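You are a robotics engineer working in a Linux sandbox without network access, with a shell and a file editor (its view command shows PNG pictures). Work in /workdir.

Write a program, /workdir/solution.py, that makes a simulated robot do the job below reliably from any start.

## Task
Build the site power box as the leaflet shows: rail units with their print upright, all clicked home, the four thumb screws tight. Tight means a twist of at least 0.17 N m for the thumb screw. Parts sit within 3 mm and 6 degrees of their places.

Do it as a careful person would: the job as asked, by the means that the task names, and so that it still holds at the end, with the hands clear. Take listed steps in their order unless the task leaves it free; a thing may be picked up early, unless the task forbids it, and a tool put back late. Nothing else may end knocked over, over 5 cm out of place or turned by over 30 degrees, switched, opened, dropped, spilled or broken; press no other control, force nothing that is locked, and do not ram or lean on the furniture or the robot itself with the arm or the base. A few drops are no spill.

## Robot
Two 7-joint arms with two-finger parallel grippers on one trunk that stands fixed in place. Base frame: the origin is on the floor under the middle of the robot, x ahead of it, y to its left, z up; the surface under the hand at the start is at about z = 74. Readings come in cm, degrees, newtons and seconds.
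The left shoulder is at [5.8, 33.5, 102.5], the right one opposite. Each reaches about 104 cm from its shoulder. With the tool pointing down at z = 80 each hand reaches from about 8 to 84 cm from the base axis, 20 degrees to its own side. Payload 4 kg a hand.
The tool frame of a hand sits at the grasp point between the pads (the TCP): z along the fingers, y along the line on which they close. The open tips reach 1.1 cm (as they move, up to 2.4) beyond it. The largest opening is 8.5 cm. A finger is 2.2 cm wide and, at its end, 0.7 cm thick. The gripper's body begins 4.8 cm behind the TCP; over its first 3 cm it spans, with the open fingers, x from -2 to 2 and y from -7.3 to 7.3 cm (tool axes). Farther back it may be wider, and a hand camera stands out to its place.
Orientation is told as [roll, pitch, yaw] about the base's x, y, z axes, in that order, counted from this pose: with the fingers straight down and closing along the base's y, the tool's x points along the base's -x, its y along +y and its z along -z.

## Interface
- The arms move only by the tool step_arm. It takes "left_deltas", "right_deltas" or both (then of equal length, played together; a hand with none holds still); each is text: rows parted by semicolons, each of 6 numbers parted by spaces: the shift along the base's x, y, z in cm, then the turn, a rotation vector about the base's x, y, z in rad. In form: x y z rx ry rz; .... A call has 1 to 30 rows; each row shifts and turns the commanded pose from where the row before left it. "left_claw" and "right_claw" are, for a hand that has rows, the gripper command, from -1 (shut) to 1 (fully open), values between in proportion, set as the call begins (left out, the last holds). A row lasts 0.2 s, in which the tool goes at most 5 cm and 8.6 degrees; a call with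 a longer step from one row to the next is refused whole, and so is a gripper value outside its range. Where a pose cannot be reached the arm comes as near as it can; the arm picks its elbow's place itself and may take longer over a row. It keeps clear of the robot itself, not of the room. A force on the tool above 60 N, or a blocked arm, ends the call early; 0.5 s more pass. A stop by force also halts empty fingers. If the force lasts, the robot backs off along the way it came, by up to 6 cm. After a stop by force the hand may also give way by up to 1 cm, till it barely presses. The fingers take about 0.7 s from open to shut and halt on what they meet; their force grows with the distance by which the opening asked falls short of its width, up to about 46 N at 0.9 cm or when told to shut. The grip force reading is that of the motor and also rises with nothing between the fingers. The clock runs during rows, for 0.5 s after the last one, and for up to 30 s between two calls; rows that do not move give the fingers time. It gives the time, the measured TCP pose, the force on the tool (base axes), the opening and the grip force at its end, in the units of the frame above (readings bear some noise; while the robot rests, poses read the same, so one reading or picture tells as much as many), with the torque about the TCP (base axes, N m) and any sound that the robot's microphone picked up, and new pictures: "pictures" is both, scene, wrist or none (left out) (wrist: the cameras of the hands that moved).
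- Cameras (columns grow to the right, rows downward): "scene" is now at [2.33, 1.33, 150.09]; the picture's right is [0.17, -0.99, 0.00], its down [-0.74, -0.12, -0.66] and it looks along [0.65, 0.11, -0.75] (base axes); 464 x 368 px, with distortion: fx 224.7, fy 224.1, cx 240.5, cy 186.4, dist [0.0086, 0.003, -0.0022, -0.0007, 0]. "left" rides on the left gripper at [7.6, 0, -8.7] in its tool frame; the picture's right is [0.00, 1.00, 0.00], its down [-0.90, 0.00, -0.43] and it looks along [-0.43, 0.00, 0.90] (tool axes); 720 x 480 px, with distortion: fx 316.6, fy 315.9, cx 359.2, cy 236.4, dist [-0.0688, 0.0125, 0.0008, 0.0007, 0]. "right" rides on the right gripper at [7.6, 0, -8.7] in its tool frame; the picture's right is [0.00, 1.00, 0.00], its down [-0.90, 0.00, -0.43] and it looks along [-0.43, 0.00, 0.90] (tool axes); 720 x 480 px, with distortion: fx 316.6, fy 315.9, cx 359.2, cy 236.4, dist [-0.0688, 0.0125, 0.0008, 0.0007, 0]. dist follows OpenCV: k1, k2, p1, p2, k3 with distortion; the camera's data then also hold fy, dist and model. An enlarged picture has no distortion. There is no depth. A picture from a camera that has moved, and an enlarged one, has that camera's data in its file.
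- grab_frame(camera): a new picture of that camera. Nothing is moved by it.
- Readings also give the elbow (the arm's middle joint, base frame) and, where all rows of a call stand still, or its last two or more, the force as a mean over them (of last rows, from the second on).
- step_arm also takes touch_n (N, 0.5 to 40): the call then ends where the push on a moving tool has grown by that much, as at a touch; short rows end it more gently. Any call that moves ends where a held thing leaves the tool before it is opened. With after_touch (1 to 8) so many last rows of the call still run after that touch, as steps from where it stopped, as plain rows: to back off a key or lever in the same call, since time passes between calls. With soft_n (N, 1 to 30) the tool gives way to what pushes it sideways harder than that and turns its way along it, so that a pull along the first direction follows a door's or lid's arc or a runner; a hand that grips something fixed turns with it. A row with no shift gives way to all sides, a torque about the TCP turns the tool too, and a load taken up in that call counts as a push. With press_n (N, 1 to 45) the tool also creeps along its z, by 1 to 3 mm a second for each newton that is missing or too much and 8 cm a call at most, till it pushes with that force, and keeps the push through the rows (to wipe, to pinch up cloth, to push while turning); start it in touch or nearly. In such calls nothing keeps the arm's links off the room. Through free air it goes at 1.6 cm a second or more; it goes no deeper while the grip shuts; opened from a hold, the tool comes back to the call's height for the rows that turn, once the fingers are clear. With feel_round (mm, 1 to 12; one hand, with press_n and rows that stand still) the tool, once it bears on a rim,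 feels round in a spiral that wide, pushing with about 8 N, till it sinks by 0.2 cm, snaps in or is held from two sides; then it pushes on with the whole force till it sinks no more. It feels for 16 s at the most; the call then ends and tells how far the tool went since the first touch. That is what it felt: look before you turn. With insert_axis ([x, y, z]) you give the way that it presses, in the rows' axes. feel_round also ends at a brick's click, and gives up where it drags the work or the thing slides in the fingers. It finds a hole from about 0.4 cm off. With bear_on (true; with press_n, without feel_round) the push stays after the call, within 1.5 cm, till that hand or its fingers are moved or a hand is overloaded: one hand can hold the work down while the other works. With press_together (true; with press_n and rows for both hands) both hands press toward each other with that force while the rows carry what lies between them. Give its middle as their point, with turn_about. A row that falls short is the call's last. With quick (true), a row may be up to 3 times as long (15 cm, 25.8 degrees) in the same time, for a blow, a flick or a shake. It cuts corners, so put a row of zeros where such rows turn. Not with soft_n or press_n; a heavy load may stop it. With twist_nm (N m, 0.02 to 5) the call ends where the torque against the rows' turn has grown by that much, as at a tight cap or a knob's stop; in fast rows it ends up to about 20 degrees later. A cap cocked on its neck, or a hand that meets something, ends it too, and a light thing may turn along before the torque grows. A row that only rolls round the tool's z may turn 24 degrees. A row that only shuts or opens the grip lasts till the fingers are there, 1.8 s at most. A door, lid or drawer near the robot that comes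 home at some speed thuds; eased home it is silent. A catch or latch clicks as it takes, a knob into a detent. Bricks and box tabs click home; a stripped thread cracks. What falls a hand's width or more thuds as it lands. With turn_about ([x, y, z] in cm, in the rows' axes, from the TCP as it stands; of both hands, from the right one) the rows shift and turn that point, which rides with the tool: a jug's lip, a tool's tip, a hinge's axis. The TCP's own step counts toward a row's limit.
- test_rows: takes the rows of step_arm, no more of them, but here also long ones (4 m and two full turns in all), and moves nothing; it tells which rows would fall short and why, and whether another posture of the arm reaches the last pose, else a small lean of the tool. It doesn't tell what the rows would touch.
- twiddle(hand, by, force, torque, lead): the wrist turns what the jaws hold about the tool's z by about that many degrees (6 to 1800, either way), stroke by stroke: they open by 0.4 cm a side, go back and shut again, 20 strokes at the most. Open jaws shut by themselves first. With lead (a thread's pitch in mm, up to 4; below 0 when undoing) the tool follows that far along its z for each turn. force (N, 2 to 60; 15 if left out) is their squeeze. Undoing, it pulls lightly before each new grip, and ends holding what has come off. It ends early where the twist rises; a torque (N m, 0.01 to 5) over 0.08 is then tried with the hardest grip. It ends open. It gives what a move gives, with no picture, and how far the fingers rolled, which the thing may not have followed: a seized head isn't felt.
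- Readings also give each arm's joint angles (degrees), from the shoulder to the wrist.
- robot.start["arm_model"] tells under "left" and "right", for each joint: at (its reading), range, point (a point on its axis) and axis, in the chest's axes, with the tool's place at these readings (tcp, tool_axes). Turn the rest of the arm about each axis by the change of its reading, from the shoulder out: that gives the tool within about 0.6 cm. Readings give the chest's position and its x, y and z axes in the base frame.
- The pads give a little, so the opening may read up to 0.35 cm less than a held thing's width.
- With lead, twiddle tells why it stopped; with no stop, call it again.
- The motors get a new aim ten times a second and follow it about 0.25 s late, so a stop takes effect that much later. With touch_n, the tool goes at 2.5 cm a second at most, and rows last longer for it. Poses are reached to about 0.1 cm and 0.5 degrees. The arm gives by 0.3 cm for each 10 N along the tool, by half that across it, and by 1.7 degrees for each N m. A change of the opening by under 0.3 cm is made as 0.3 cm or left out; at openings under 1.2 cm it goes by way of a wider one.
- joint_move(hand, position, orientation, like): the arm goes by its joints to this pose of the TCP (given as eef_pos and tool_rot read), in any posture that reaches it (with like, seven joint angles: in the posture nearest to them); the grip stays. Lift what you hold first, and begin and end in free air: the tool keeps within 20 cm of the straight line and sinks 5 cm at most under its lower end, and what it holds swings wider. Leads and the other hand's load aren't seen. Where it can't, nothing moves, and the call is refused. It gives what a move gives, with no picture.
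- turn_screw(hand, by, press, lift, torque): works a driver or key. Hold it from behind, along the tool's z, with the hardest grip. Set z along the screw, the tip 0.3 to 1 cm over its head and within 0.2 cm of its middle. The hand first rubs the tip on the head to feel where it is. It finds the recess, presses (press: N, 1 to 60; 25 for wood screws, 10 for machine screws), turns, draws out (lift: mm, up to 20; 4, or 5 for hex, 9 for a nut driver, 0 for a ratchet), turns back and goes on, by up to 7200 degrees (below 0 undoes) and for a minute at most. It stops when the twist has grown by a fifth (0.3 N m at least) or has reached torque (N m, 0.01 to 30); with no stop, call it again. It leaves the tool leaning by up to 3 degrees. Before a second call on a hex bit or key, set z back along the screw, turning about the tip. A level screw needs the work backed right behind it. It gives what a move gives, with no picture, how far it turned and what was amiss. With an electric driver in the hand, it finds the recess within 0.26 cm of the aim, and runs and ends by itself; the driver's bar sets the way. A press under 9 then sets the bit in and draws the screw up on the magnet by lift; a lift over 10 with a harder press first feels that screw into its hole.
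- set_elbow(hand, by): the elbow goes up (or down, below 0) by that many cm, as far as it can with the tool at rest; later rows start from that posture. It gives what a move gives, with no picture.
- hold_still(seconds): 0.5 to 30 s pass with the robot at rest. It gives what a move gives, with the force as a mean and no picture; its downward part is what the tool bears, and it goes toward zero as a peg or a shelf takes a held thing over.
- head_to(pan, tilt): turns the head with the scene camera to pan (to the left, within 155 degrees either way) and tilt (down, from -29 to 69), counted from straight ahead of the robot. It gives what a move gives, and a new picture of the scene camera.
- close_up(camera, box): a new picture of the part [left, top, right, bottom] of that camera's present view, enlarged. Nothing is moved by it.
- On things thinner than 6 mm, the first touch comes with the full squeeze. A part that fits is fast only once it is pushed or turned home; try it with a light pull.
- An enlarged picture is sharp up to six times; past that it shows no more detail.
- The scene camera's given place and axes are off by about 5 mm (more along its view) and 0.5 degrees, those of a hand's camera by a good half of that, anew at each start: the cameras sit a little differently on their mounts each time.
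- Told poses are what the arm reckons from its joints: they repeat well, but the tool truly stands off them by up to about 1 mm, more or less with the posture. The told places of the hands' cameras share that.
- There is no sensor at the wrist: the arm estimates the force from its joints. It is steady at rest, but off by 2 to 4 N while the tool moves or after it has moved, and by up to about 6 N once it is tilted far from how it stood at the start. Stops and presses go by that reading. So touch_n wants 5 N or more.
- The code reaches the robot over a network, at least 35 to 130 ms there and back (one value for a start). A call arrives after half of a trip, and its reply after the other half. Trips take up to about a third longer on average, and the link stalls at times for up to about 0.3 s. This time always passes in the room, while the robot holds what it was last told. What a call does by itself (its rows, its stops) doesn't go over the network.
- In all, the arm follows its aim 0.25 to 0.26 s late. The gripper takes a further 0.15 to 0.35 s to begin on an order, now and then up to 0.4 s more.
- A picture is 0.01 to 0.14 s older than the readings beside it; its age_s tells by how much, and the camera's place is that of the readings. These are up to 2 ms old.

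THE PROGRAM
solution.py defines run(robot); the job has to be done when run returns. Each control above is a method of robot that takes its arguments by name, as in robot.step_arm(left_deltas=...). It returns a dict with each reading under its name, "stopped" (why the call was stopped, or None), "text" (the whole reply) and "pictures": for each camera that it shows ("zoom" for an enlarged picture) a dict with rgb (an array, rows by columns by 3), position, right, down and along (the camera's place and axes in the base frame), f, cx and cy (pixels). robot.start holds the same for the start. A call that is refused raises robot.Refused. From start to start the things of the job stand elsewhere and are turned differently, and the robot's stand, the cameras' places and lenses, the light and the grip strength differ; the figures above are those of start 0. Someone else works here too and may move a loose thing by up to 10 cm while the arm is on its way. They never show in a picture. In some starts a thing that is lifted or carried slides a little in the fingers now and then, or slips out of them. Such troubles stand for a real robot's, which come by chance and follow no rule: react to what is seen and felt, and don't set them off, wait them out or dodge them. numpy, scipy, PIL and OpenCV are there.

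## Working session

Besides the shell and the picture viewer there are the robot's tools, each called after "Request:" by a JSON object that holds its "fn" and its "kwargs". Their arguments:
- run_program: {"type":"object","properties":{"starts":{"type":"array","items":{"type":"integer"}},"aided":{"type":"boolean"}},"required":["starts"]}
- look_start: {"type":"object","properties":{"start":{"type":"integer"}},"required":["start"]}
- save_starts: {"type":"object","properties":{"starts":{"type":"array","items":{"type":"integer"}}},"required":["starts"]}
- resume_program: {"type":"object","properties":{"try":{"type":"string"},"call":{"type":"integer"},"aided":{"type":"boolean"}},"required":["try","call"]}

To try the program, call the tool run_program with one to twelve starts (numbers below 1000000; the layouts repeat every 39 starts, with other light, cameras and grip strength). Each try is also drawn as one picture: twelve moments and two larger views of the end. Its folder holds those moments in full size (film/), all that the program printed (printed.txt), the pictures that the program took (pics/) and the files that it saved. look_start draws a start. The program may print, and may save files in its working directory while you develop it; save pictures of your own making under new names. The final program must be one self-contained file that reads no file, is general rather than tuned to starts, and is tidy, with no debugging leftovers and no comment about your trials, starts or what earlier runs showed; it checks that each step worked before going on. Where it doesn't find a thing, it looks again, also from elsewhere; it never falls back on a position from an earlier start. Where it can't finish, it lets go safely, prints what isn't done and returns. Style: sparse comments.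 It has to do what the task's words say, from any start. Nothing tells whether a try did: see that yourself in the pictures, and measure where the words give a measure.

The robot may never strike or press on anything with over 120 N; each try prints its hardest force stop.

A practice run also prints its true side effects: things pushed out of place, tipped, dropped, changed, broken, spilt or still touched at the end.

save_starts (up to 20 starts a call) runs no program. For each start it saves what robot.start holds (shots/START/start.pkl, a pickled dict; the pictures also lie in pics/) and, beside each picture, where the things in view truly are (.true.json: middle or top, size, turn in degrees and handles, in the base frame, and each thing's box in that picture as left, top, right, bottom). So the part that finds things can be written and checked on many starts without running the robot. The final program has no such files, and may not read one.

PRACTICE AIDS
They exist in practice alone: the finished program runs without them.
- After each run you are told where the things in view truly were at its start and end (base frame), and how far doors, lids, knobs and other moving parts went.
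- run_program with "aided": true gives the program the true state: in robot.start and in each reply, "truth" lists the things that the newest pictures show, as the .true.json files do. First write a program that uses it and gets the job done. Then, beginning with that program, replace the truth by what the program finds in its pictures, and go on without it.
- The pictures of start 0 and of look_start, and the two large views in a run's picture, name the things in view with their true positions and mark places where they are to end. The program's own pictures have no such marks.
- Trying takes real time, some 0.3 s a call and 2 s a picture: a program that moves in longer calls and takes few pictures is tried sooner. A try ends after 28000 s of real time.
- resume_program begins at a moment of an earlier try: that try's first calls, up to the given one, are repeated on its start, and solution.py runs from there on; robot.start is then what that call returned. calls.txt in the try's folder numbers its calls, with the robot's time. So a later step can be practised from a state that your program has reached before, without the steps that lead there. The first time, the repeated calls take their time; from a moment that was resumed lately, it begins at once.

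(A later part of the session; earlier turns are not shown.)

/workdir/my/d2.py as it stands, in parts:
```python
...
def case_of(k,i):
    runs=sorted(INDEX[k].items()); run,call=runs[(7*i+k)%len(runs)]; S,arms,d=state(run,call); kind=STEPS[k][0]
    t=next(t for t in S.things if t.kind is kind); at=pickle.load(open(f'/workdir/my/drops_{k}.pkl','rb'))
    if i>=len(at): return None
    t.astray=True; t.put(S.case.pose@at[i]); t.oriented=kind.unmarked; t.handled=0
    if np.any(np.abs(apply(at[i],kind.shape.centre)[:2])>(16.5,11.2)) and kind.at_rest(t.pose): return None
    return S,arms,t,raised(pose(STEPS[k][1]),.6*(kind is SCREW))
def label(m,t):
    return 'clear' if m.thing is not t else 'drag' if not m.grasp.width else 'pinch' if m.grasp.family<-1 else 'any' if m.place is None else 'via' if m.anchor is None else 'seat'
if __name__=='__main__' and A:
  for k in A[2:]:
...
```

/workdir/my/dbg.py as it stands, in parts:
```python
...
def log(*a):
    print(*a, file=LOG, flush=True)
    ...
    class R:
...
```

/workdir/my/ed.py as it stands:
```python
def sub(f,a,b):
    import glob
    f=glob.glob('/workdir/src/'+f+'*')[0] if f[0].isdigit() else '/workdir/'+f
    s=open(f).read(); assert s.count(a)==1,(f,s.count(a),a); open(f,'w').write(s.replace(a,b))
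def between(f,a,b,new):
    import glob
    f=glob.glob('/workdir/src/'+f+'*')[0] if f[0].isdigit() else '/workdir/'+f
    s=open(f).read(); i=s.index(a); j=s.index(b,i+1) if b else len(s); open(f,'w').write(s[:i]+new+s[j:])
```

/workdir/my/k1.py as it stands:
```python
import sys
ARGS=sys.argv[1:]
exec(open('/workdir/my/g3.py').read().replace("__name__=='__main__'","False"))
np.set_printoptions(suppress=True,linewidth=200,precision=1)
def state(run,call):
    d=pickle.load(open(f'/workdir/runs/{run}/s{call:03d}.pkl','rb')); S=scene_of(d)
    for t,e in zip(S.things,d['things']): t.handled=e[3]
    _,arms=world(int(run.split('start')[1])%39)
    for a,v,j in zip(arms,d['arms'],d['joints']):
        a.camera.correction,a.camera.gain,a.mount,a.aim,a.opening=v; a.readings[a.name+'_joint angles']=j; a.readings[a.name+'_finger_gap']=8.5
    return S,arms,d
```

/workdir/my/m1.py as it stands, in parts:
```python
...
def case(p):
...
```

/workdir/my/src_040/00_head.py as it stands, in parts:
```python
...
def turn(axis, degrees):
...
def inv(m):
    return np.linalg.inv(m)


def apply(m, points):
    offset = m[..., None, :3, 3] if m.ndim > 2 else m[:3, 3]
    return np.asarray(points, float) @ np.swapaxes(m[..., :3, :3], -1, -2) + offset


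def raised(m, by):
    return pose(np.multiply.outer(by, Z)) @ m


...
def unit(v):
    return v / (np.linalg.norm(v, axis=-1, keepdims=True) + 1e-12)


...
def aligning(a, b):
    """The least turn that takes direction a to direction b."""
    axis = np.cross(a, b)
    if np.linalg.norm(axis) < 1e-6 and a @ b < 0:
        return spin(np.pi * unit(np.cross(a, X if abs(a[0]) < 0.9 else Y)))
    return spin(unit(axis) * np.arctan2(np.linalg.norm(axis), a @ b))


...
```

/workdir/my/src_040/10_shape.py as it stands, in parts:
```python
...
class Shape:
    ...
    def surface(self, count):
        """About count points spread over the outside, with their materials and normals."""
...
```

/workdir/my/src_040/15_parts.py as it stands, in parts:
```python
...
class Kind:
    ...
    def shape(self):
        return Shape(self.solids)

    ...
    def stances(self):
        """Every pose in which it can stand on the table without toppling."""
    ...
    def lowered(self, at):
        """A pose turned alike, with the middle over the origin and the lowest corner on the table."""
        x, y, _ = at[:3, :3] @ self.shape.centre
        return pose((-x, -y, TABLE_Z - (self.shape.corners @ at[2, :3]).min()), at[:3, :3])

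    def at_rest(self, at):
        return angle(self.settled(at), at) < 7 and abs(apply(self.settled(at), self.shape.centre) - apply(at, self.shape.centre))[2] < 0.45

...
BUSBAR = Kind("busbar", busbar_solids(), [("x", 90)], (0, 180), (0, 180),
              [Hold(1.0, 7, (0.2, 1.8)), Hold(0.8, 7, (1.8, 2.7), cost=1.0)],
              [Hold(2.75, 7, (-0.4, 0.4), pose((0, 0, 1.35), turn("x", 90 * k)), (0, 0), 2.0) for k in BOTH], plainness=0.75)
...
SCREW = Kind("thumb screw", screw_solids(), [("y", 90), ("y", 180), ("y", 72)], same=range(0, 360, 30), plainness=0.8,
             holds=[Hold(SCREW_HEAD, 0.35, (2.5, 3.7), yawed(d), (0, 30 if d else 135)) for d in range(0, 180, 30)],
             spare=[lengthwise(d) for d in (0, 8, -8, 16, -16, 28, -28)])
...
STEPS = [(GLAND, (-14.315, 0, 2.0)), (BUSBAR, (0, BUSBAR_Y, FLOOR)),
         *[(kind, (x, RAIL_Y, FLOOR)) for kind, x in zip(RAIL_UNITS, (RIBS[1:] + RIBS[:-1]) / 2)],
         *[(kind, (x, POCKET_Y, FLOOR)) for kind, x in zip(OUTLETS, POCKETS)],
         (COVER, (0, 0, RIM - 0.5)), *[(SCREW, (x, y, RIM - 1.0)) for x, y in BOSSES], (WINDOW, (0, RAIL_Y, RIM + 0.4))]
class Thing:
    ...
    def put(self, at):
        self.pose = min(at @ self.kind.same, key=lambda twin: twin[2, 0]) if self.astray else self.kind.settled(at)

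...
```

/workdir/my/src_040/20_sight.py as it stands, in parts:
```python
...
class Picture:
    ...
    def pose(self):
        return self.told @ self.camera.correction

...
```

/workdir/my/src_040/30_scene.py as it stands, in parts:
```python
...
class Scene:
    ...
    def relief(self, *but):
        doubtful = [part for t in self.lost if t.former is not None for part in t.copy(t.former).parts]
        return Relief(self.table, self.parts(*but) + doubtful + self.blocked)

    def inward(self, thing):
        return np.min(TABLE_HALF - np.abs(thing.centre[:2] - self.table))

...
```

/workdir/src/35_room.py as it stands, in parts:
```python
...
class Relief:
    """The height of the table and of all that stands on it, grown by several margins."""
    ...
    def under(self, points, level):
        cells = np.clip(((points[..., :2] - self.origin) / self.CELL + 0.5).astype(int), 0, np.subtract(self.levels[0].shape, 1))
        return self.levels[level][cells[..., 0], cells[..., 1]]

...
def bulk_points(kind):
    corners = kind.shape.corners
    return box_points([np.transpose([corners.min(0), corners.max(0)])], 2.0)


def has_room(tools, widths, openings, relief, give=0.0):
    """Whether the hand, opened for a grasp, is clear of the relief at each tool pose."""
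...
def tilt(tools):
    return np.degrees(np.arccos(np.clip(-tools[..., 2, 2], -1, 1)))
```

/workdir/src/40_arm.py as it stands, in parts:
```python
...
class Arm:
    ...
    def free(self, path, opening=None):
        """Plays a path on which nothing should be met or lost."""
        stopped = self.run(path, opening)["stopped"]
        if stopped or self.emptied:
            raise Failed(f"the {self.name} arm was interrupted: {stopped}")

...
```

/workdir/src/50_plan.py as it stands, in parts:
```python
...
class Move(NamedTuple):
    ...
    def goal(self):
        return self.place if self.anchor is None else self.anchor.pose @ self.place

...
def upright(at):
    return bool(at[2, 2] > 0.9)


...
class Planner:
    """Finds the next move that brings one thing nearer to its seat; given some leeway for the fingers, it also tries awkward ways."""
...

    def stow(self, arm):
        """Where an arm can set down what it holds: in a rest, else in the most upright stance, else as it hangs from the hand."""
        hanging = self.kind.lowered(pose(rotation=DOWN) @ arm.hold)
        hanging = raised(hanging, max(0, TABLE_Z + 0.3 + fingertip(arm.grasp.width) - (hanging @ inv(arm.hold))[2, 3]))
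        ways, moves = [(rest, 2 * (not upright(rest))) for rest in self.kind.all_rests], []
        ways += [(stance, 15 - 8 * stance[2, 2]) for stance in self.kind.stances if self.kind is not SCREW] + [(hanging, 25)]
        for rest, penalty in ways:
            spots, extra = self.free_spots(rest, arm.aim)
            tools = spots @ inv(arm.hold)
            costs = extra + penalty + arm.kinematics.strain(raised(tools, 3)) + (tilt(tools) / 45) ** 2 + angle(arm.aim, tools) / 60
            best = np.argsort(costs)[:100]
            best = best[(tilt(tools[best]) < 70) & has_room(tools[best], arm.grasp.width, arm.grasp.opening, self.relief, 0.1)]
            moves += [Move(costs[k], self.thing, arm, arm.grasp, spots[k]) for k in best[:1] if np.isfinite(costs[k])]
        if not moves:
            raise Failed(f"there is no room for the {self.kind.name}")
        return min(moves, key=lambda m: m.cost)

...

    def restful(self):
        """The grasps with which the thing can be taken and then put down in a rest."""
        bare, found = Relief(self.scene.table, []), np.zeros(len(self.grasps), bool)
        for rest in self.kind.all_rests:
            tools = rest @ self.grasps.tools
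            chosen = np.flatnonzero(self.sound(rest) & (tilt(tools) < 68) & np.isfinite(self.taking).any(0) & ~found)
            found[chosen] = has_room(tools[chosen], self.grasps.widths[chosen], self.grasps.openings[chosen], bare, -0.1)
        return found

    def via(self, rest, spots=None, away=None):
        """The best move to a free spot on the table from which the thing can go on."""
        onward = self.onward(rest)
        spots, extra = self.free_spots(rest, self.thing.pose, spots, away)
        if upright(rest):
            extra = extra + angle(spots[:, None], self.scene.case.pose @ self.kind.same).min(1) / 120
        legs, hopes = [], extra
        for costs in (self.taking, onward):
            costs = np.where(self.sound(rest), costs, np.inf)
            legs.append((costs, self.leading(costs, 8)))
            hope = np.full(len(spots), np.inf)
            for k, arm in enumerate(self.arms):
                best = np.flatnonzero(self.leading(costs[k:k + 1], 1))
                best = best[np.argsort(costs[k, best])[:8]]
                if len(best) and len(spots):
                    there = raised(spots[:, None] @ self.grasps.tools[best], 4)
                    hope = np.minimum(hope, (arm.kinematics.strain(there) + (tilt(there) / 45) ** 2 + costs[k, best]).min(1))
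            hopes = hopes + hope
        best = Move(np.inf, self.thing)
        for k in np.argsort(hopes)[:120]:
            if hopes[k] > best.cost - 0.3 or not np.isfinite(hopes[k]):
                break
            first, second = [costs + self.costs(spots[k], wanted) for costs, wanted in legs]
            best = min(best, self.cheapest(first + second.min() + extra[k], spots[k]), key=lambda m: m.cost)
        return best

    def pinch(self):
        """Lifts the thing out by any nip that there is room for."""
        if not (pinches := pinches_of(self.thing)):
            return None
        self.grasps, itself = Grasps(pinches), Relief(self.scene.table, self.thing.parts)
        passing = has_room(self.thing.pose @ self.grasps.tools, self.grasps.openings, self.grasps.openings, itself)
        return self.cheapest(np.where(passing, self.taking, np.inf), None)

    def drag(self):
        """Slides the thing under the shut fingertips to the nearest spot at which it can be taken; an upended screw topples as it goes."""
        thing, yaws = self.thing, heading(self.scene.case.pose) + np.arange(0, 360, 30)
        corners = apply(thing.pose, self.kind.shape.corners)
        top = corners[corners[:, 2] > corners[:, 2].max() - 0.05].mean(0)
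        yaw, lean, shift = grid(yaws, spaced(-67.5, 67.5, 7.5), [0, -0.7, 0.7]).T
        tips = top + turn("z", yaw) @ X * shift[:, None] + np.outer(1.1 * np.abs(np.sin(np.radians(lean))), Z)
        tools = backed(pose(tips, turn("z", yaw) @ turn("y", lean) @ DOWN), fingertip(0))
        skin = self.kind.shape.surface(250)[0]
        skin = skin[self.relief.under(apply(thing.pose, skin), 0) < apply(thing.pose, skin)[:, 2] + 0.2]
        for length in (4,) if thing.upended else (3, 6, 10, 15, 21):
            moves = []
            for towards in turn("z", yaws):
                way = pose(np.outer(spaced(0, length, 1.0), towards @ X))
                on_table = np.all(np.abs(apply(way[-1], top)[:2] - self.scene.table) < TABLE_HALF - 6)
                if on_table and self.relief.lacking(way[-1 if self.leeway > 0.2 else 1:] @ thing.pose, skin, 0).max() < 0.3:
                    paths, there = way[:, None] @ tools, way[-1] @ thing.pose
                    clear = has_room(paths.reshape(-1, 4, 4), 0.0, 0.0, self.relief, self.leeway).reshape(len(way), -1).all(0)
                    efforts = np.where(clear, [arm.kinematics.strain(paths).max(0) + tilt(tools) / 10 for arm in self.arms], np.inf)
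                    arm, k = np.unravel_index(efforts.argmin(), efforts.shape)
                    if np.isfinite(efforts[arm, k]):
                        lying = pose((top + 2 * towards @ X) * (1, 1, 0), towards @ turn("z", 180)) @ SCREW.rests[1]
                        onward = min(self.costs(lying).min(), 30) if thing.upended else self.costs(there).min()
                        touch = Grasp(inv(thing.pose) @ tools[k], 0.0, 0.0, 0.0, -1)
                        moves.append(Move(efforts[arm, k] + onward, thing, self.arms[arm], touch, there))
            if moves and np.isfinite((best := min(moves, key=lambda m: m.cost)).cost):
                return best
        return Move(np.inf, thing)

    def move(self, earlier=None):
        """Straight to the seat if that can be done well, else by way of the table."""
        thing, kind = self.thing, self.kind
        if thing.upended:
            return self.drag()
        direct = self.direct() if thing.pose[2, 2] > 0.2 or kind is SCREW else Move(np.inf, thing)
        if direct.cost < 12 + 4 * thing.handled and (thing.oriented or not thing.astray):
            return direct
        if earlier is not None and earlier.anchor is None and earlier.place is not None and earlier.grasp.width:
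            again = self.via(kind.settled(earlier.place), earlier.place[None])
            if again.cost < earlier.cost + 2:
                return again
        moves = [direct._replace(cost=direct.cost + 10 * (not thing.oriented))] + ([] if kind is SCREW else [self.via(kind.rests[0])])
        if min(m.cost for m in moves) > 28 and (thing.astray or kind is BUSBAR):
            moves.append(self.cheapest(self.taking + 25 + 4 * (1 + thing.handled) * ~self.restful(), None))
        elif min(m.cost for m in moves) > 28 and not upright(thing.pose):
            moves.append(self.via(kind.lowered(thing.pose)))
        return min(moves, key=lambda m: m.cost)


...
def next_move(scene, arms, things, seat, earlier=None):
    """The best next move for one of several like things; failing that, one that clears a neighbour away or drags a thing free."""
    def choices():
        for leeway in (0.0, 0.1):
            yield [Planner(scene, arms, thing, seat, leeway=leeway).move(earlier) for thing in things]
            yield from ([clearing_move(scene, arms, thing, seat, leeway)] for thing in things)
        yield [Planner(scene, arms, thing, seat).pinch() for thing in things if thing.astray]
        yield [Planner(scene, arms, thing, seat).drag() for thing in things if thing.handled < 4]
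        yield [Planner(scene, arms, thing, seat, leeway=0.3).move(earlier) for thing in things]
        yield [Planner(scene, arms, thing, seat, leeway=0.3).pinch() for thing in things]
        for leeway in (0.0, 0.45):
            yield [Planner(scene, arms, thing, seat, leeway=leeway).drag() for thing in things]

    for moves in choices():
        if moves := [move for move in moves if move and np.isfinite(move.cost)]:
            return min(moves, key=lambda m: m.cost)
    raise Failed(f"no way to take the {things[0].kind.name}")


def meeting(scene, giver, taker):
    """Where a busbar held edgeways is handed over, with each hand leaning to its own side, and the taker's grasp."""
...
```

```bash
cd /workdir && show(){ awk -v a=$2 -v b=$3 '/^#[0-9]/{n=substr($1,2)+0} n>=a&&n<=b' runs/$1/log.txt | grep -E "^(TAKE|NOTE (hunt|DRAG|INJ|search)|FAILED|  hold)" | cut -c1-135; echo ----; }; show 045_start467 425 620; show 045_start462 480 570; show 045_start467 1040 1330;  show 045_start461 600 700
```

```text
NOTE hunt@431 circu 0.90/0.50 [65.3 -5.9 78.9] z[-0.1  0.2 -1. ]A e[-0.1 -0.1  0.1] 8s
TAKE circuit breaker left  cost 30.1 w1.8 tilt 16/-1 [66.2  -5.99 82.28] t15 h-90 astray -> any
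  hold 0.84 [ 0.02 -0.04 -0.09] [-0.1  0.3  0.2] e[0.  0.2 0.2]
NOTE search@448 circu:0.75[86  0 77]
NOTE hunt@451 circu 0.97/0.89 [86.   0.6 77. ] z[ 0.  -0.3 -0.9]A e[-0.  -0.  -0.1] 8s
TAKE circuit breaker left  cost 31.2 w1.8 tilt 47/-1 [85.51  1.52 80.38] t17 h-151 astray -> any
  hold 0.85 [ 0.12  0.01 -0.15] [ 0.1  0.5 -0.1] e[-0.1  0.1  0.2]
NOTE search@466 circu:0.75[87 -1 77]
NOTE hunt@471 circu 0.98/0.93 [86.   0.6 77. ] z[ 0.  -0.3 -0.9]A e[-0.   0.1 -0.1] 8s
TAKE circuit breaker left  cost 31.2 w1.8 tilt 47/-1 [85.49  1.49 80.32] t17 h-150 astray -> any
  hold 0.84 [ 0.09 -0.   -0.16] [0.  0.5 0. ] e[-0.   0.1  0.1]
NOTE search@486 circu:0.76[87 -1 77]
NOTE hunt@491 circu 0.98/0.93 [86.   0.6 77. ] z[ 0.  -0.3 -0.9]A e[-0.   0.  -0.1] 6s
TAKE circuit breaker left  cost 31.3 w1.8 tilt 47/-1 [85.49  1.55 80.27] t17 h-150 astray -> any
  hold 0.89 [ 0.09  0.02 -0.16] [-0.   0.9  0. ] e[-0.   0.1  0.1]
NOTE search@506 circu:0.74[87 -1 77]
NOTE hunt@511 circu 0.97/0.91 [86.   0.6 77. ] z[ 0.  -0.3 -1. ]A e[-0.  -0.  -0.1] 6s
TAKE circuit breaker left  cost 31.6 w1.8 tilt 48/-1 [85.5   1.59 80.36] t18 h-151 astray -> any
  hold 0.84 [ 0.09  0.02 -0.1 ] [ 0.2  0.2 -0.1] e[0.  0.  0.2]
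NOTE search@526 circu:0.76[87 -1 77]
NOTE hunt@531 circu 0.97/0.91 [86.   0.6 77. ] z[ 0.  -0.3 -0.9]A e[-0.   0.  -0.1] 6s
TAKE circuit breaker left  cost 31.2 w1.8 tilt 48/-1 [85.46  1.6  80.38] t18 h-150 astray -> any
  hold 0.86 [ 0.14 -0.03 -0.17] [ 0.   0.4 -0. ] e[-0.1  0.1  0.2]
NOTE search@546 circu:0.76[86  0 77]
NOTE hunt@551 circu 0.98/0.90 [86.   0.6 77.1] z[ 0.  -0.3 -1. ]A e[-0.  0. -0.] 6s
TAKE circuit breaker left  cost 31.6 w1.8 tilt 47/-1 [85.52  1.58 80.37] t17 h-151 astray -> any
  hold 0.92 [ 0.08 -0.   -0.05] [ 0.2  0.3 -0.1] e[-0.1  0.1  0.1]
NOTE search@566 circu:0.74[ 76 -29  77]
NOTE hunt@571 circu 0.94/0.76 [ 75.5 -27.4  77.1] z[-0.   0.3 -0.9]A e[-0.1  0.  -0. ] 4s
TAKE circuit breaker right  cost 30.0 w1.8 tilt 16/-1 [ 75.   -26.53  80.36] t16 h30 astray -> any
  hold 0.98 [-0.06  0.03  0.  ] [ 0.6 -1.   0. ] e[-0.   0.1  0. ]
NOTE hunt@589 circu 0.82/0.72 [ 69.1 -28.5  77.3] z[ 0.   0.7 -0.8]A e[-0.1  0.1 -0.1] 7s
TAKE circuit breaker right  cost 29.9 w1.8 tilt 3/-1 [ 70.35 -30.61  79.93] t41 h-151 astray -> any
  hold 0.75 [ 0.19 -0.14 -0.16] [-0.3  0.3 -0. ] e[ 0.  -0.3 -0.1]
NOTE hunt@609 circu 0.74/0.81 [ 68.4 -26.9  78.2] z[-0.   1.   0.1]A e[ 0.  -0.   0.2] 7s
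TAKE circuit breaker right  cost 8.3 w1.8 tilt 38/52 [ 68.33 -30.2   78.  ] t89 h179 astray -> [ 68.4 -27.3  74. ] t0 h180
  hold 0.99 [-0.04  0.01  0.09] [ 0.1  0.  -0.1] e[-0.1 -0.1  0. ]
----
FAILED injected drop 481 
NOTE hunt@489 circu 0.95/0.41 [55.3 10.4 78.6] z[-0.  -0.4 -0.9]A e[-0.   0.1 -0.1] 10s
TAKE circuit breaker right  cost 30.0 w1.8 tilt 2/-1 [56.74 10.46 81.96] t28 h90 astray -> any
  hold 0.84 [-0.11 -0.19  0.11] [ 0.2 -0.6 -0.9] e[-0.3  0.1  0.2]
NOTE search@504 circu:0.83[ 74 -17  77]
NOTE hunt@508 circu 0.92/0.95 [ 74.4 -16.5  77.1] z[-0.   0.3 -0.9]A e[-0.1  0.2 -0. ] 4s
TAKE circuit breaker right  cost 30.0 w1.8 tilt 9/-1 [ 73.47 -16.49  80.46] t17 h89 astray -> any
  hold 0.92 [ 0.01 -0.15  0.15] [-0.5  1.4  0.2] e[0.  0.2 0. ]
NOTE hunt@526 circu 0.90/0.82 [ 59.7 -24.4  77.3] z[ 0.   0.7 -0.8]A e[-0.   0.1 -0.1] 4s
TAKE circuit breaker right  cost 29.9 w1.8 tilt 2/-1 [ 61.66 -25.39  80.09] t39 h-119 astray -> any
  hold 0.67 [ 0.06 -0.12 -0.02] [-0.1 -0.1 -0.2] e[ 0.2  0.  -0. ]
NOTE hunt@544 circu 0.81/0.45 [ 54.7 -12.9  77.9] z[0. 1. 0.]A e[-0.   0.1 -0.1] 7s
TAKE circuit breaker right  cost 6.3 w1.8 tilt 44/45 [ 56.49 -15.73  77.96] t89 h-149 astray -> [ 54.9 -16.6  74. ] t0 h-180
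  hold 0.68 [ 0.14 -0.09  0.04] [-0.1  0.1  0.2] e[ 0.1 -0.1  0.1]
TAKE circuit breaker left  cost 2.4 w4.5 tilt 0/0 [ 54.71 -16.35  74.  ] t0 h-180  -> seat
  hold 0.99 [ 0.08 -0.07 -0.08] [0.3 1.1 0.2] e[-0.1 -0.  -0. ]
----
TAKE thumb screw right  cost 11.5 w2.2 tilt 30/60 [ 89.41 -14.42  75.1 ] t90 h170  -> seat
NOTE INJECT thumb [ 5. -5. 10.]
FAILED injected drop 1085 
NOTE hunt@1092 thumb 0.66/0.63 [64.3 -9.1 81.6] z[-0.2 -0.  -1. ]A  7s
TAKE thumb screw right PINCH cost 3.5 w1.5 tilt 0/-1 [64.07 -8.66 82.77] t12 h114 astray -> any
  hold 0.88 [ 0.26  0.07 -0.74] [ 0.4 10.4 -0. ] 
  hold 0.95 [ 0.09  0.02 -0.05] [ 0.3  0.2 -0. ] 
NOTE DRAG thumb screw right t0 [ 68.2  -23.96  77.8 ] t0 h119 -> [ 68.19 -27.96  77.8 ] t0 h119
NOTE search@1115 thumb:0.78[ 69 -28  75]
NOTE hunt@1119 thumb 0.76/1.09 [ 68.9 -27.8  74.8] z[-1.   0.   0.3]  3s
TAKE thumb screw right  cost 4.1 w2.2 tilt 27/45 [ 69.47 -29.72  74.26] t72 h102  -> seat
  hold 0.91 [ 0.25  0.09 -0.05] [-0.4 -0.7  0.4] 
NOTE DRAG thumb screw left t38 [91.61  0.28 75.1 ] t90 h112 -> [88.63  5.48 75.1 ] t90 h112
NOTE DRAG thumb screw left t38 [91.57  0.29 75.1 ] t90 h112 -> [88.59  5.5  75.1 ] t90 h112
NOTE DRAG thumb screw left t38 [91.57  0.31 75.1 ] t90 h111 -> [88.59  5.52 75.1 ] t90 h111
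NOTE DRAG thumb screw left t38 [91.56  0.32 75.1 ] t90 h112 -> [88.59  5.53 75.1 ] t90 h112
TAKE thumb screw left PINCH cost 13.6 w2.2 tilt 47/-1 [91.6   0.29 75.1 ] t90 h112  -> any
  hold 0.92 [0.14 0.05 0.07] [-0.4 -0.2  0.3] 
TAKE thumb screw left  cost 3.4 w2.2 tilt 60/30 [86.84  9.48 75.1 ] t90 h119  -> seat
NOTE INJECT thumb [ 4. -5. 11.]
FAILED injected drop 1252 
NOTE hunt@1260 thumb 0.59/0.82 [66.9 -9.1 80.8] z[-1.   0.   0.1]A  7s
TAKE thumb screw right PINCH cost 5.6 w3.0 tilt 15/-1 [66.65 -7.26 80.66] t85 h-55 astray -> any
  hold 0.66 [-0.04  0.15 -0.01] [ 0.  -0.1 -0.2] 
TAKE thumb screw right  cost 3.8 w2.2 tilt 12/60 [ 67.35 -25.75  74.26] t72 h-67  -> seat
  hold 0.95 [ 0.07 -0.08 -0.08] [ 0.1 -0.5  0. ] 
----
FAILED injected drop 602 
NOTE hunt@609 thumb 0.59/0.89 [58.5 13.  80.7] z[-0.9 -0.1  0.3]A  7s
NOTE DRAG thumb screw left t0 [57.87 14.66 80.03] t70 h-93 -> [51.94 13.74 80.03] t70 h-93
NOTE hunt@622 thumb 0.66/0.89 [57.8 12.9 80.7] z[-1.  -0.1  0.3]A  8s
NOTE DRAG thumb screw left t0 [57.79 14.71 80.08] t73 h-96 -> [61.55 10.04 80.08] t73 h-96
NOTE hunt@635 thumb 0.62/1.51 [69.6 10.  80.1] z[-1.   0.1 -0.2]A  10s
NOTE hunt@641 thumb 0.64/0.95 [61.4  9.2 80.9] z[-1.  -0.2 -0. ]A  7s
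TAKE thumb screw left PINCH cost 7.2 w3.0 tilt 15/-1 [61.18 11.15 81.11] t88 h-177 astray -> any
  hold 0.87 [0.01 0.06 0.02] [ 0.   0.1 -0.2] 
NOTE search@655 thumb:0.82[50  9 75]
NOTE hunt@659 thumb 0.79/1.34 [49.9  8.9 75.1] z[-1.  0.  0.]  5s
TAKE thumb screw left  cost 3.9 w2.2 tilt 30/60 [50.29 10.73 75.1 ] t90 h-101  -> seat
  hold 0.94 [-0.04  0.02  0.05] [-0.   0.1 -0. ] 
----
```

```bash
cd /workdir && grep -A7 -m1 "NOTE DRAG thumb screw left t38" runs/045_start467/log.txt | cut -c1-160; grep -B22 -m1 "FAILED the fingers met" runs/045_start460/log.txt | grep -v "^#.*claw=1.0" | cut -c1-170;  grep -B8 -m1 "FAILED the fingers met" runs/045_start465/log.txt | cut -c1-170; grep -B6 -m1 "FAILED the fingers did" runs/045_start465/log.txt | cut -c1-170; grep -B7 -m1 "FAILED the fingers did" runs/045_start467/log.txt | cut -c1-170
```

```text
NOTE DRAG thumb screw left t38 [91.61  0.28 75.1 ] t90 h112 -> [88.63  5.48 75.1 ] t90 h112
#1205 2610s step_ Ldeltas=2 Lclaw=-1.0 | [88.55  4.24 84.11] t38 F[-2. -3. -2.] g0.00  
#1206 2613s step_ Ldeltas=3 touch_n=7 | [88.63  4.3  78.08] t38 F[-2. -2. -1.] g0.00  
#1207 2615s step_ Ldeltas=5 | [88.6   4.29 80.71] t38 F[-2. -2. -2.] g0.00  
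NOTE lost@1207 thumb 0.90
== thumb screw at call 1207 cpu 526 real 3902
#1208 2617s step_ Ldeltas=8 Lclaw=1.0 | [80.04 21.28 97.39] t45 F[-2. -2. -1.] g8.53  
NOTE back@1209 thumb 0.87
#253 557s step_ Rdeltas=1 Rclaw=0.31 | [69.29  4.67 81.38] t30 F[ 0.  2. -0.] g5.60  
#254 558s step_ Rdeltas=2 | [69.26  4.7  83.85] t30 F[ 3.  1. -2.] g5.60  
== circuit breaker at call 254 cpu 137 real 873
  look v257 odd [] case 0.72 d0.10o e[ 0.1 -0.   0. ]; circui 0.97 d0.15o e[0.1 0.  0. ]
NOTE DRAG circuit breaker left t15 [82.44 15.8  74.9 ] t90 h-94 -> [83.94 18.4  74.9 ] t90 h-94
#258 584s step_ Ldeltas=2 Lclaw=-1.0 | [78.91 17.97 84.04] t15 F[-1. -2.  1.] g0.00  
#259 587s step_ Ldeltas=4 touch_n=7 | [78.93 17.94 78.41] t15 F[-2. -2.  2.] g0.00 STOP  4 : touch 
#260 588s step_ Ldeltas=1 touch_n=7 | [79.01 17.86 78.42] t15 F[-1. -1.  2.] g0.00 STOP  1 : touch 
#261 590s step_ Ldeltas=7 | [80.46 20.41 78.43] t15 F[-3. -1.  5.] g0.00  
#262 592s step_ Ldeltas=5 | [80.38 20.41 80.64] t15 F[-2. -1.  1.] g0.00  
NOTE lost@262 circu 0.97
== circuit breaker at call 262 cpu 153 real 919
NOTE back@264 circu 0.92
  look v266 odd [] circui 0.90 d0.03o e[0.1 0.  0. ]
TAKE circuit breaker left  cost 11.5 w8.0 tilt 15/15 [83.99 18.29 74.9 ] t90 h-94  -> [84.03 30.88 74.9 ] t90 h-94
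#268 601s step_ Ldeltas=2 touch_n=12 | [81.35 19.9  77.16] t15 F[-2.  1.  4.] g8.58 STOP  2 : touch 
#269 602s step_ Ldeltas=1 touch_n=12 | [81.3  19.87 77.12] t15 F[-1. -0.  4.] g8.58 STOP  1 : touch 
FAILED the fingers met something at the circuit breaker 
== main switch at call 220 cpu 135 real 790
#221 506s step_ Rdeltas=20 Rclaw=1.0 | [ 36.   -48.04 105.01] t0 F[-1.  0. -1.] g8.51  
#222 510s step_ Ldeltas=13 Lclaw=1.0 | [55.08 26.53 88.76] t0 F[-1. -1.  1.] g8.51  
  look v223 odd [] case 0.91 d0.32o e[0. 0. 0.]; thumb  0.81 d0.20o ; thumb  0.71 d0.08o ; main s 0.96 d0.14o e[-0.   0.1  0. ]
TAKE main switch left  cost 1.2 w4.5 tilt 0/0 [54.97 26.6  74.  ] t0 h-90  -> seat
#224 513s step_ Ldeltas=2 Lclaw=0.31 | [54.98 26.54 84.82] t0 F[ 1. -2. -1.] g5.63  
#225 515s step_ Ldeltas=3 touch_n=12 | [55.05 26.54 82.75] t0 F[-1. -1.  1.] g5.63 STOP  3 : touch 
#226 516s step_ Ldeltas=1 touch_n=12 | [55.06 26.51 82.75] t0 F[-2.  1.  2.] g5.63 STOP  1 : touch 
FAILED the fingers met something at the main switch 
#50 139s step_ Ldeltas=2 Lclaw=-0.21 | [61.45 12.45 82.83] t35 F[ 0. -1.  1.] g3.36  
#51 141s step_ Ldeltas=2 touch_n=12 | [61.44 12.55 78.82] t35 F[-0. -2.  2.] g3.36  
#52 142s step_ Ldeltas=1 Lclaw=-1.0 | [61.34 12.59 78.95] t35 F[-2. -2.  4.] g2.60  
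#53 144s step_ Ldeltas=1 Lclaw=-0.21 | [61.45 12.47 78.82] t35 F[-1. -1.  0.] g3.36  
#54 144s step_ Ldeltas=1 | [61.4  12.51 80.84] t35 F[ 0. -1.  1.] g3.36  
NOTE lost@54 cable 0.85
FAILED the fingers did not close on the cable gland 
TAKE earth leakage trip right  cost 7.9 w4.5 tilt 0/0 [ 62.65 -60.52  75.8 ] t90 h124  -> [ 66.2  -48.66  75.8 ] t90 h4
#113 255s step_ Rdeltas=2 Rclaw=0.31 | [ 68.43 -59.74  81.68] t0 F[ 0. -0. -2.] g5.64  
#114 258s step_ Rdeltas=3 touch_n=12 | [ 68.37 -59.76  76.61] t0 F[-1. -1. -0.] g5.64  
#115 259s step_ Rdeltas=1 Rclaw=-1.0 | [ 68.4  -59.73  76.63] t0 F[-0. -1. -0.] g0.00  
#116 261s step_ Rdeltas=1 Rclaw=0.31 | [ 68.4  -59.73  76.64] t0 F[-0. -1. -0.] g5.64  
#117 261s step_ Rdeltas=1 | [ 68.38 -59.7   78.61] t0 F[-1. -0. -2.] g5.64  
NOTE lost@117 earth 0.74
FAILED the fingers did not close on the earth leakage trip 
```

```bash
cd /workdir && python - <<'EOF'
import glob,re
for f in sorted(glob.glob('runs/0[2-4]*/log.txt')):
    L=open(f).read().split('\n')
    for i,l in enumerate(L):
        if 'DRAG' in l:
            rows=[]
            for m in L[i+1:i+9]:
                if not m.startswith('#'): break
                rows.append(m)
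            nxt=next((m for m in L[i+1:] if m.startswith('TAKE') or 'DRAG' in m),'')
            p=re.findall(r'\[([^\]]*)\]',l); q=re.findall(r'\[([^\]]*)\]',nxt)
            P=[list(map(float,x.split())) for x in p[:2]]; Q=list(map(float,q[0].split())) if q else P[0]
            d=lambda a,b:((a[0]-b[0])**2+(a[1]-b[1])**2)**.5
            print(f[5:-8],l.split('DRAG')[1].split('[')[0],'touch' if any('touch ' in r[-8:] for r in rows) else 'NO','plan %.1f moved %.1f'%(d(*P),d(P[0],Q)))
EOF
```

```text
024_start109  circuit breaker left t15  touch plan 3.0 moved 32.3
026_start77  thumb screw left t30  NO plan 3.0 moved 1.0
026_start77  thumb screw left t30  NO plan 3.0 moved 1.9
026_start84  thumb screw left t8  touch plan 3.0 moved 0.5
026_start84  thumb screw left t15  NO plan 3.0 moved 1.5
029_start194  thumb screw left t30  touch plan 3.0 moved 2.3
029_start194  thumb screw right t30  NO plan 3.0 moved 0.2
029_start194  thumb screw right t30  NO plan 3.0 moved 0.1
029_start201  thumb screw left t8  touch plan 3.0 moved 0.4
029_start201  thumb screw left t15  NO plan 3.0 moved 0.7
030_start239  thumb screw left t8  NO plan 6.0 moved 5.8
030_start239  thumb screw left t8  NO plan 3.0 moved 2.8
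032_start291  thumb screw left t15  NO plan 6.0 moved 5.8
033_start343  circuit breaker left t15  touch plan 3.0 moved 3.1
034_start318  thumb screw left t8  touch plan 3.0 moved 2.7
035_start353  thumb screw left t0  NO plan 3.0 moved 2.1
037_start394  thumb screw left t0  touch plan 10.0 moved 0.0
038_start394  thumb screw left t0  NO plan 6.0 moved 5.1
038_start394  thumb screw left t0  touch plan 15.0 moved 3.6
038_start394  thumb screw left t0  touch plan 10.0 moved 2.3
038_start394  thumb screw left t0  touch plan 15.0 moved 15.2
045_start460  circuit breaker left t15  touch plan 3.0 moved 2.9
045_start460  circuit breaker left t15  touch plan 3.0 moved 3.0
045_start461  thumb screw left t0  touch plan 6.0 moved 0.1
045_start461  thumb screw left t0  touch plan 6.0 moved 4.9
045_start462  thumb screw right t0  NO plan 4.0 moved 2.9
045_start465  thumb screw left t0  touch plan 4.0 moved 2.8
045_start467  thumb screw right t0  touch plan 4.0 moved 5.9
045_start467  thumb screw left t38  NO plan 6.0 moved 0.0
045_start467  thumb screw left t38  NO plan 6.0 moved 0.0
045_start467  thumb screw left t38  NO plan 6.0 moved 0.0
045_start467  thumb screw left t38  NO plan 6.0 moved 0.0
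```

```bash
cd /workdir && cat > /tmp/e.py <<'EOF'
from ed import *
sub('50','''self.taking + 25 + 4 * (1 + thing.handled) * ~self.restful(), None))''','''self.taking + 25 + self.stowing() / 2.5, None))''')
between('50','    def restful(self):','    def via(','')
sub('50','''    def stow(self, arm):''','''    def ways_down(self):
        """The poses in which the thing can be left on the table, each with a penalty: the rests, then the other stances."""
        rests = [(rest, 2 * (not upright(rest))) for rest in self.kind.all_rests]
        return rests + [(stance, 15 - 8 * stance[2, 2]) for stance in self.kind.stances if self.kind is not SCREW]

    def stowing(self):
        """For each grasp: the least penalty with which it lets the thing be put down."""
        bare, least = Relief(self.scene.table, []), np.full(len(self.grasps), 25.0)
        for rest, penalty in self.ways_down():
            tools = rest @ self.grasps.tools
            chosen = np.flatnonzero((tilt(tools) < 66) & (least > penalty) & np.isfinite(self.taking).any(0))
            least[chosen[has_room(tools[chosen], self.grasps.widths[chosen], self.grasps.openings[chosen], bare, -0.1)]] = penalty
        return least

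    def stow(self, arm):''')
sub('50','''        ways, moves = [(rest, 2 * (not upright(rest))) for rest in self.kind.all_rests], []
        ways += [(stance, 15 - 8 * stance[2, 2]) for stance in self.kind.stances if self.kind is not SCREW] + [(hanging, 25)]
        for rest, penalty in ways:
''','''        moves = []
        for rest, penalty in [*self.ways_down(), (hanging, 25)]:
''')
sub('50','''.pinch() for thing in things if thing.astray]''','''.pinch() for thing in things if len(thing.shunned) < 3]''')
sub('50','''        skin = self.kind.shape.surface(250)[0]
        skin = skin[''','''        awkward = np.abs(lean) / 10 + 10 * np.abs(np.sin(np.radians(lean)) * (shift + np.sign(lean)))
        skin = self.kind.shape.surface(250)[0]
        skin = skin[''')
sub('50','''.max(0) + tilt(tools) / 10 for arm''','''.max(0) + awkward for arm''')
sub('50','''failing that, one that clears a neighbour away or drags a thing free."""''','''failing that, one that clears a neighbour away, or pinches or drags a thing free."""''')
EOF
PYTHONPATH=/workdir/my python /tmp/e.py; cat > my/d3.py <<'EOF'
# whole chains on simulated drops (mode 0) or on table stances (mode 1): python my/d3.py mode first last steps...
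import sys; B=list(map(int,sys.argv[1:])); sys.argv=sys.argv[:1]
exec(open('/workdir/my/d2.py').read())
def chain(S,arms,t,seat):
    o=''
    for _ in range(9):
        try: m=next_move(S,arms,[t],seat)
        except Failed as e: return o+'FAIL'
        l=label(m,t); q=m.thing; o+=l[0].upper()
        if l=='seat': return o
        if l=='drag' and q.upended:
            d=unit(m.goal[:3,3]-t.pose[:3,3]); t.pose=pose((t.centre+2*d)*(1,1,0),turn('z',np.degrees(np.arctan2(d[1],d[0]))+180))@SCREW.rests[1]
        elif m.place is None:
            a=m.arm; a.hold,a.grasp,a.aim=inv(m.grasp.tool),m.grasp,raised(m.tool,2)
            if q.kind is BUSBAR and m.grasp.width-m.grasp.slack>2:
                S.things.remove(q); a.held=q; b=next(x for x in arms if x is not a)
                try: place,g=meeting(S,a,b)
                except Failed: return o+'NOMEET'
                a.held=None; S.things.append(q); a=b; a.hold,a.grasp,a.aim=inv(g.tool),g,place@g.tool; o+='h'
            try: s=Planner(S,arms,q,None).stow(a)
            except Failed: return o+'NOROOM'
            q.pose=s.goal; q.astray=not q.kind.at_rest(q.pose); q.oriented=True
            if q.astray:
                q.shunned.append((m.arm,m.grasp.family)); st=q.kind.stances if q.kind is not SCREW else q.kind.rests[1:]
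                near=max(st,key=lambda r:r[2,:3]@q.pose[2,:3]); q.pose=pose(q.centre*(1,1,0))@q.kind.lowered(pose(rotation=aligning(q.pose[:3,:3]@near[2,:3],Z)@q.pose[:3,:3])); q.astray=not q.kind.at_rest(q.pose); o+='%.0f'%(9*q.pose[2,2])
            q.put(q.pose)
        else: q.pose=m.goal; q.astray=not q.kind.at_rest(q.pose) ; q.oriented=True
        q.handled+=1
    return o+'LOOP'
if __name__=='__main__':
  for k in B[3:]:
    t0=time.time(); R=[]; rnd=np.random.default_rng(k)
    for i in range(B[1],B[2]):
        if not (c:=case_of(k,i)): continue
        S,arms,t,seat=c
        if B[0]:
            st=[s for s in t.kind.stances if not t.kind.at_rest(s)]
            if not st: break
            rel=S.relief(t)
            while True:
                t.pose=pose(apply(S.case.pose,rnd.uniform((-26,-20,0),(26,20,0)))*(1,1,0),turn('z',rnd.uniform(0,360)))@st[i%len(st)]
                if rel.under(apply(t.pose,bulk_points(t.kind)),0).max()<74.2 and S.inward(t)>2: break
        R.append((i,chain(S,arms,t,seat)))
    print(k,STEPS[k][0].name,dict(Counter(o for _,o in R if len(o)<4)),[(i,o) for i,o in R if len(o)>=4],'%.0fs'%(time.time()-t0),flush=True)
EOF
export OMP_NUM_THREADS=1 OPENBLAS_NUM_THREADS=1; (timeout 575 python my/d3.py 1 0 16 11 6 2 0 1 19 14 9 > /tmp/a.txt 2>&1 & timeout 575 python my/d3.py 0 0 24 12 6 0 1 3 15 19 14 10 > /tmp/b.txt 2>&1; wait); cat /tmp/a.txt /tmp/b.txt
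```

```text
11 yellow outlet {'AVS': 6, 'AS': 2} [(1, 'AVVS'), (15, 'AVVS')] 52s
6 circuit breaker {'VS': 7, 'AVS': 1} [(1, 'A0VS'), (4, 'A0VS'), (8, 'AVVS'), (13, 'A0AVS'), (14, 'AVVS')] 28s
2 main switch {'VS': 10} [(1, 'A0VS'), (4, 'A0VS'), (7, 'A0VS'), (10, 'A0AVVS'), (13, 'A0VS'), (15, 'AVVS')] 45s
0 cable gland {'VS': 3, 'ACS': 1} [(1, 'A0A0A0A0A0A0A0A0A0LOOP'), (2, 'A0A0A0A0A0A0VS'), (3, 'A0A0A0A0A0A0A0A0A0LOOP'), (4, 'P-9P-9P-9DA0A0A0A0A0LOOP'), (6, 'P0P0A0VS'), (7, 'A0A0A0A0A0A0A0A0A0LOOP'), (10, 'A0VS'), (11, 'A0VS'), (12, 'A0VS'), (13, 'A0A0A0A0A0A0A0A0A0LOOP'), (14, 'A0VS'), (15, 'A0A0A0A0A0A0A0A0A0LOOP')] 114s
1 busbar {} [] 0s
12 blue outlet {'AVS': 4, 'VS': 6, 'PVS': 3, 'AS': 2} [] 65s
6 circuit breaker {'VS': 11, 'AVS': 4} [(0, 'A0VS'), (11, 'PVVS'), (12, 'AVVS'), (20, 'A0VS'), (23, 'AVVS')] 38s
0 cable gland {'PS': 1, 'VS': 5, 'ACS': 1, 'S': 3} [(3, 'A0VS'), (5, 'A0A0A0A0A0A0A0A0A0LOOP'), (6, 'A0VS'), (7, 'A0A0A0A0A0A0A0A0A0LOOP'), (10, 'A0VS'), (11, 'A0A0A0A0A0A0A0A0A0LOOP'), (12, 'P0A0A0A0A0VS'), (13, 'A0VS'), (15, 'P0VS'), (16, 'A0A0A0A0A0A0A0A0A0LOOP'), (17, 'A0A0A0A0A0A0A0A0A0LOOP'), (18, 'A0A0A0A0A0A0A0A0A0LOOP'), (20, 'P0A0A0A0A0A0A0A0A0LOOP'), (22, 'A0A0A0A0A0A0A0A0A0LOOP')] 122s
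1 busbar {'AhS': 17, 'S': 2, 'P9S': 4} [(2, 'PPPPPPPPPLOOP')] 47s
3 earth leakage trip {'VS': 13, 'AVS': 3} [(6, 'AVVS'), (9, 'A0AVVS'), (13, 'AVVS'), (14, 'AVVS'), (15, 'A0AVVS'), (16, 'A0AVVS')] 50s
15 thumb screw {'AVS': 5, 'S': 6, 'PDS': 4, 'PS': 2, 'DS': 2, 'P3S': 1, 'PVS': 1} [(0, 'PDVS'), (8, 'P3P3S'), (10, 'P-9DS')] 92s
19 window {'S': 18, 'VS': 1, 'P9S': 1, 'PS': 1} [(4, 'P0P0P0P0P0P0P0P0P0LOOP'), (7, 'P0P0P0P0P0P0P0P0P0LOOP'), (17, 'P0P0P0P0P0P0P0P0P0LOOP')] 137s
14 cover {'S': 21, 'P9S': 2, 'VS': 1} [] 11s
```

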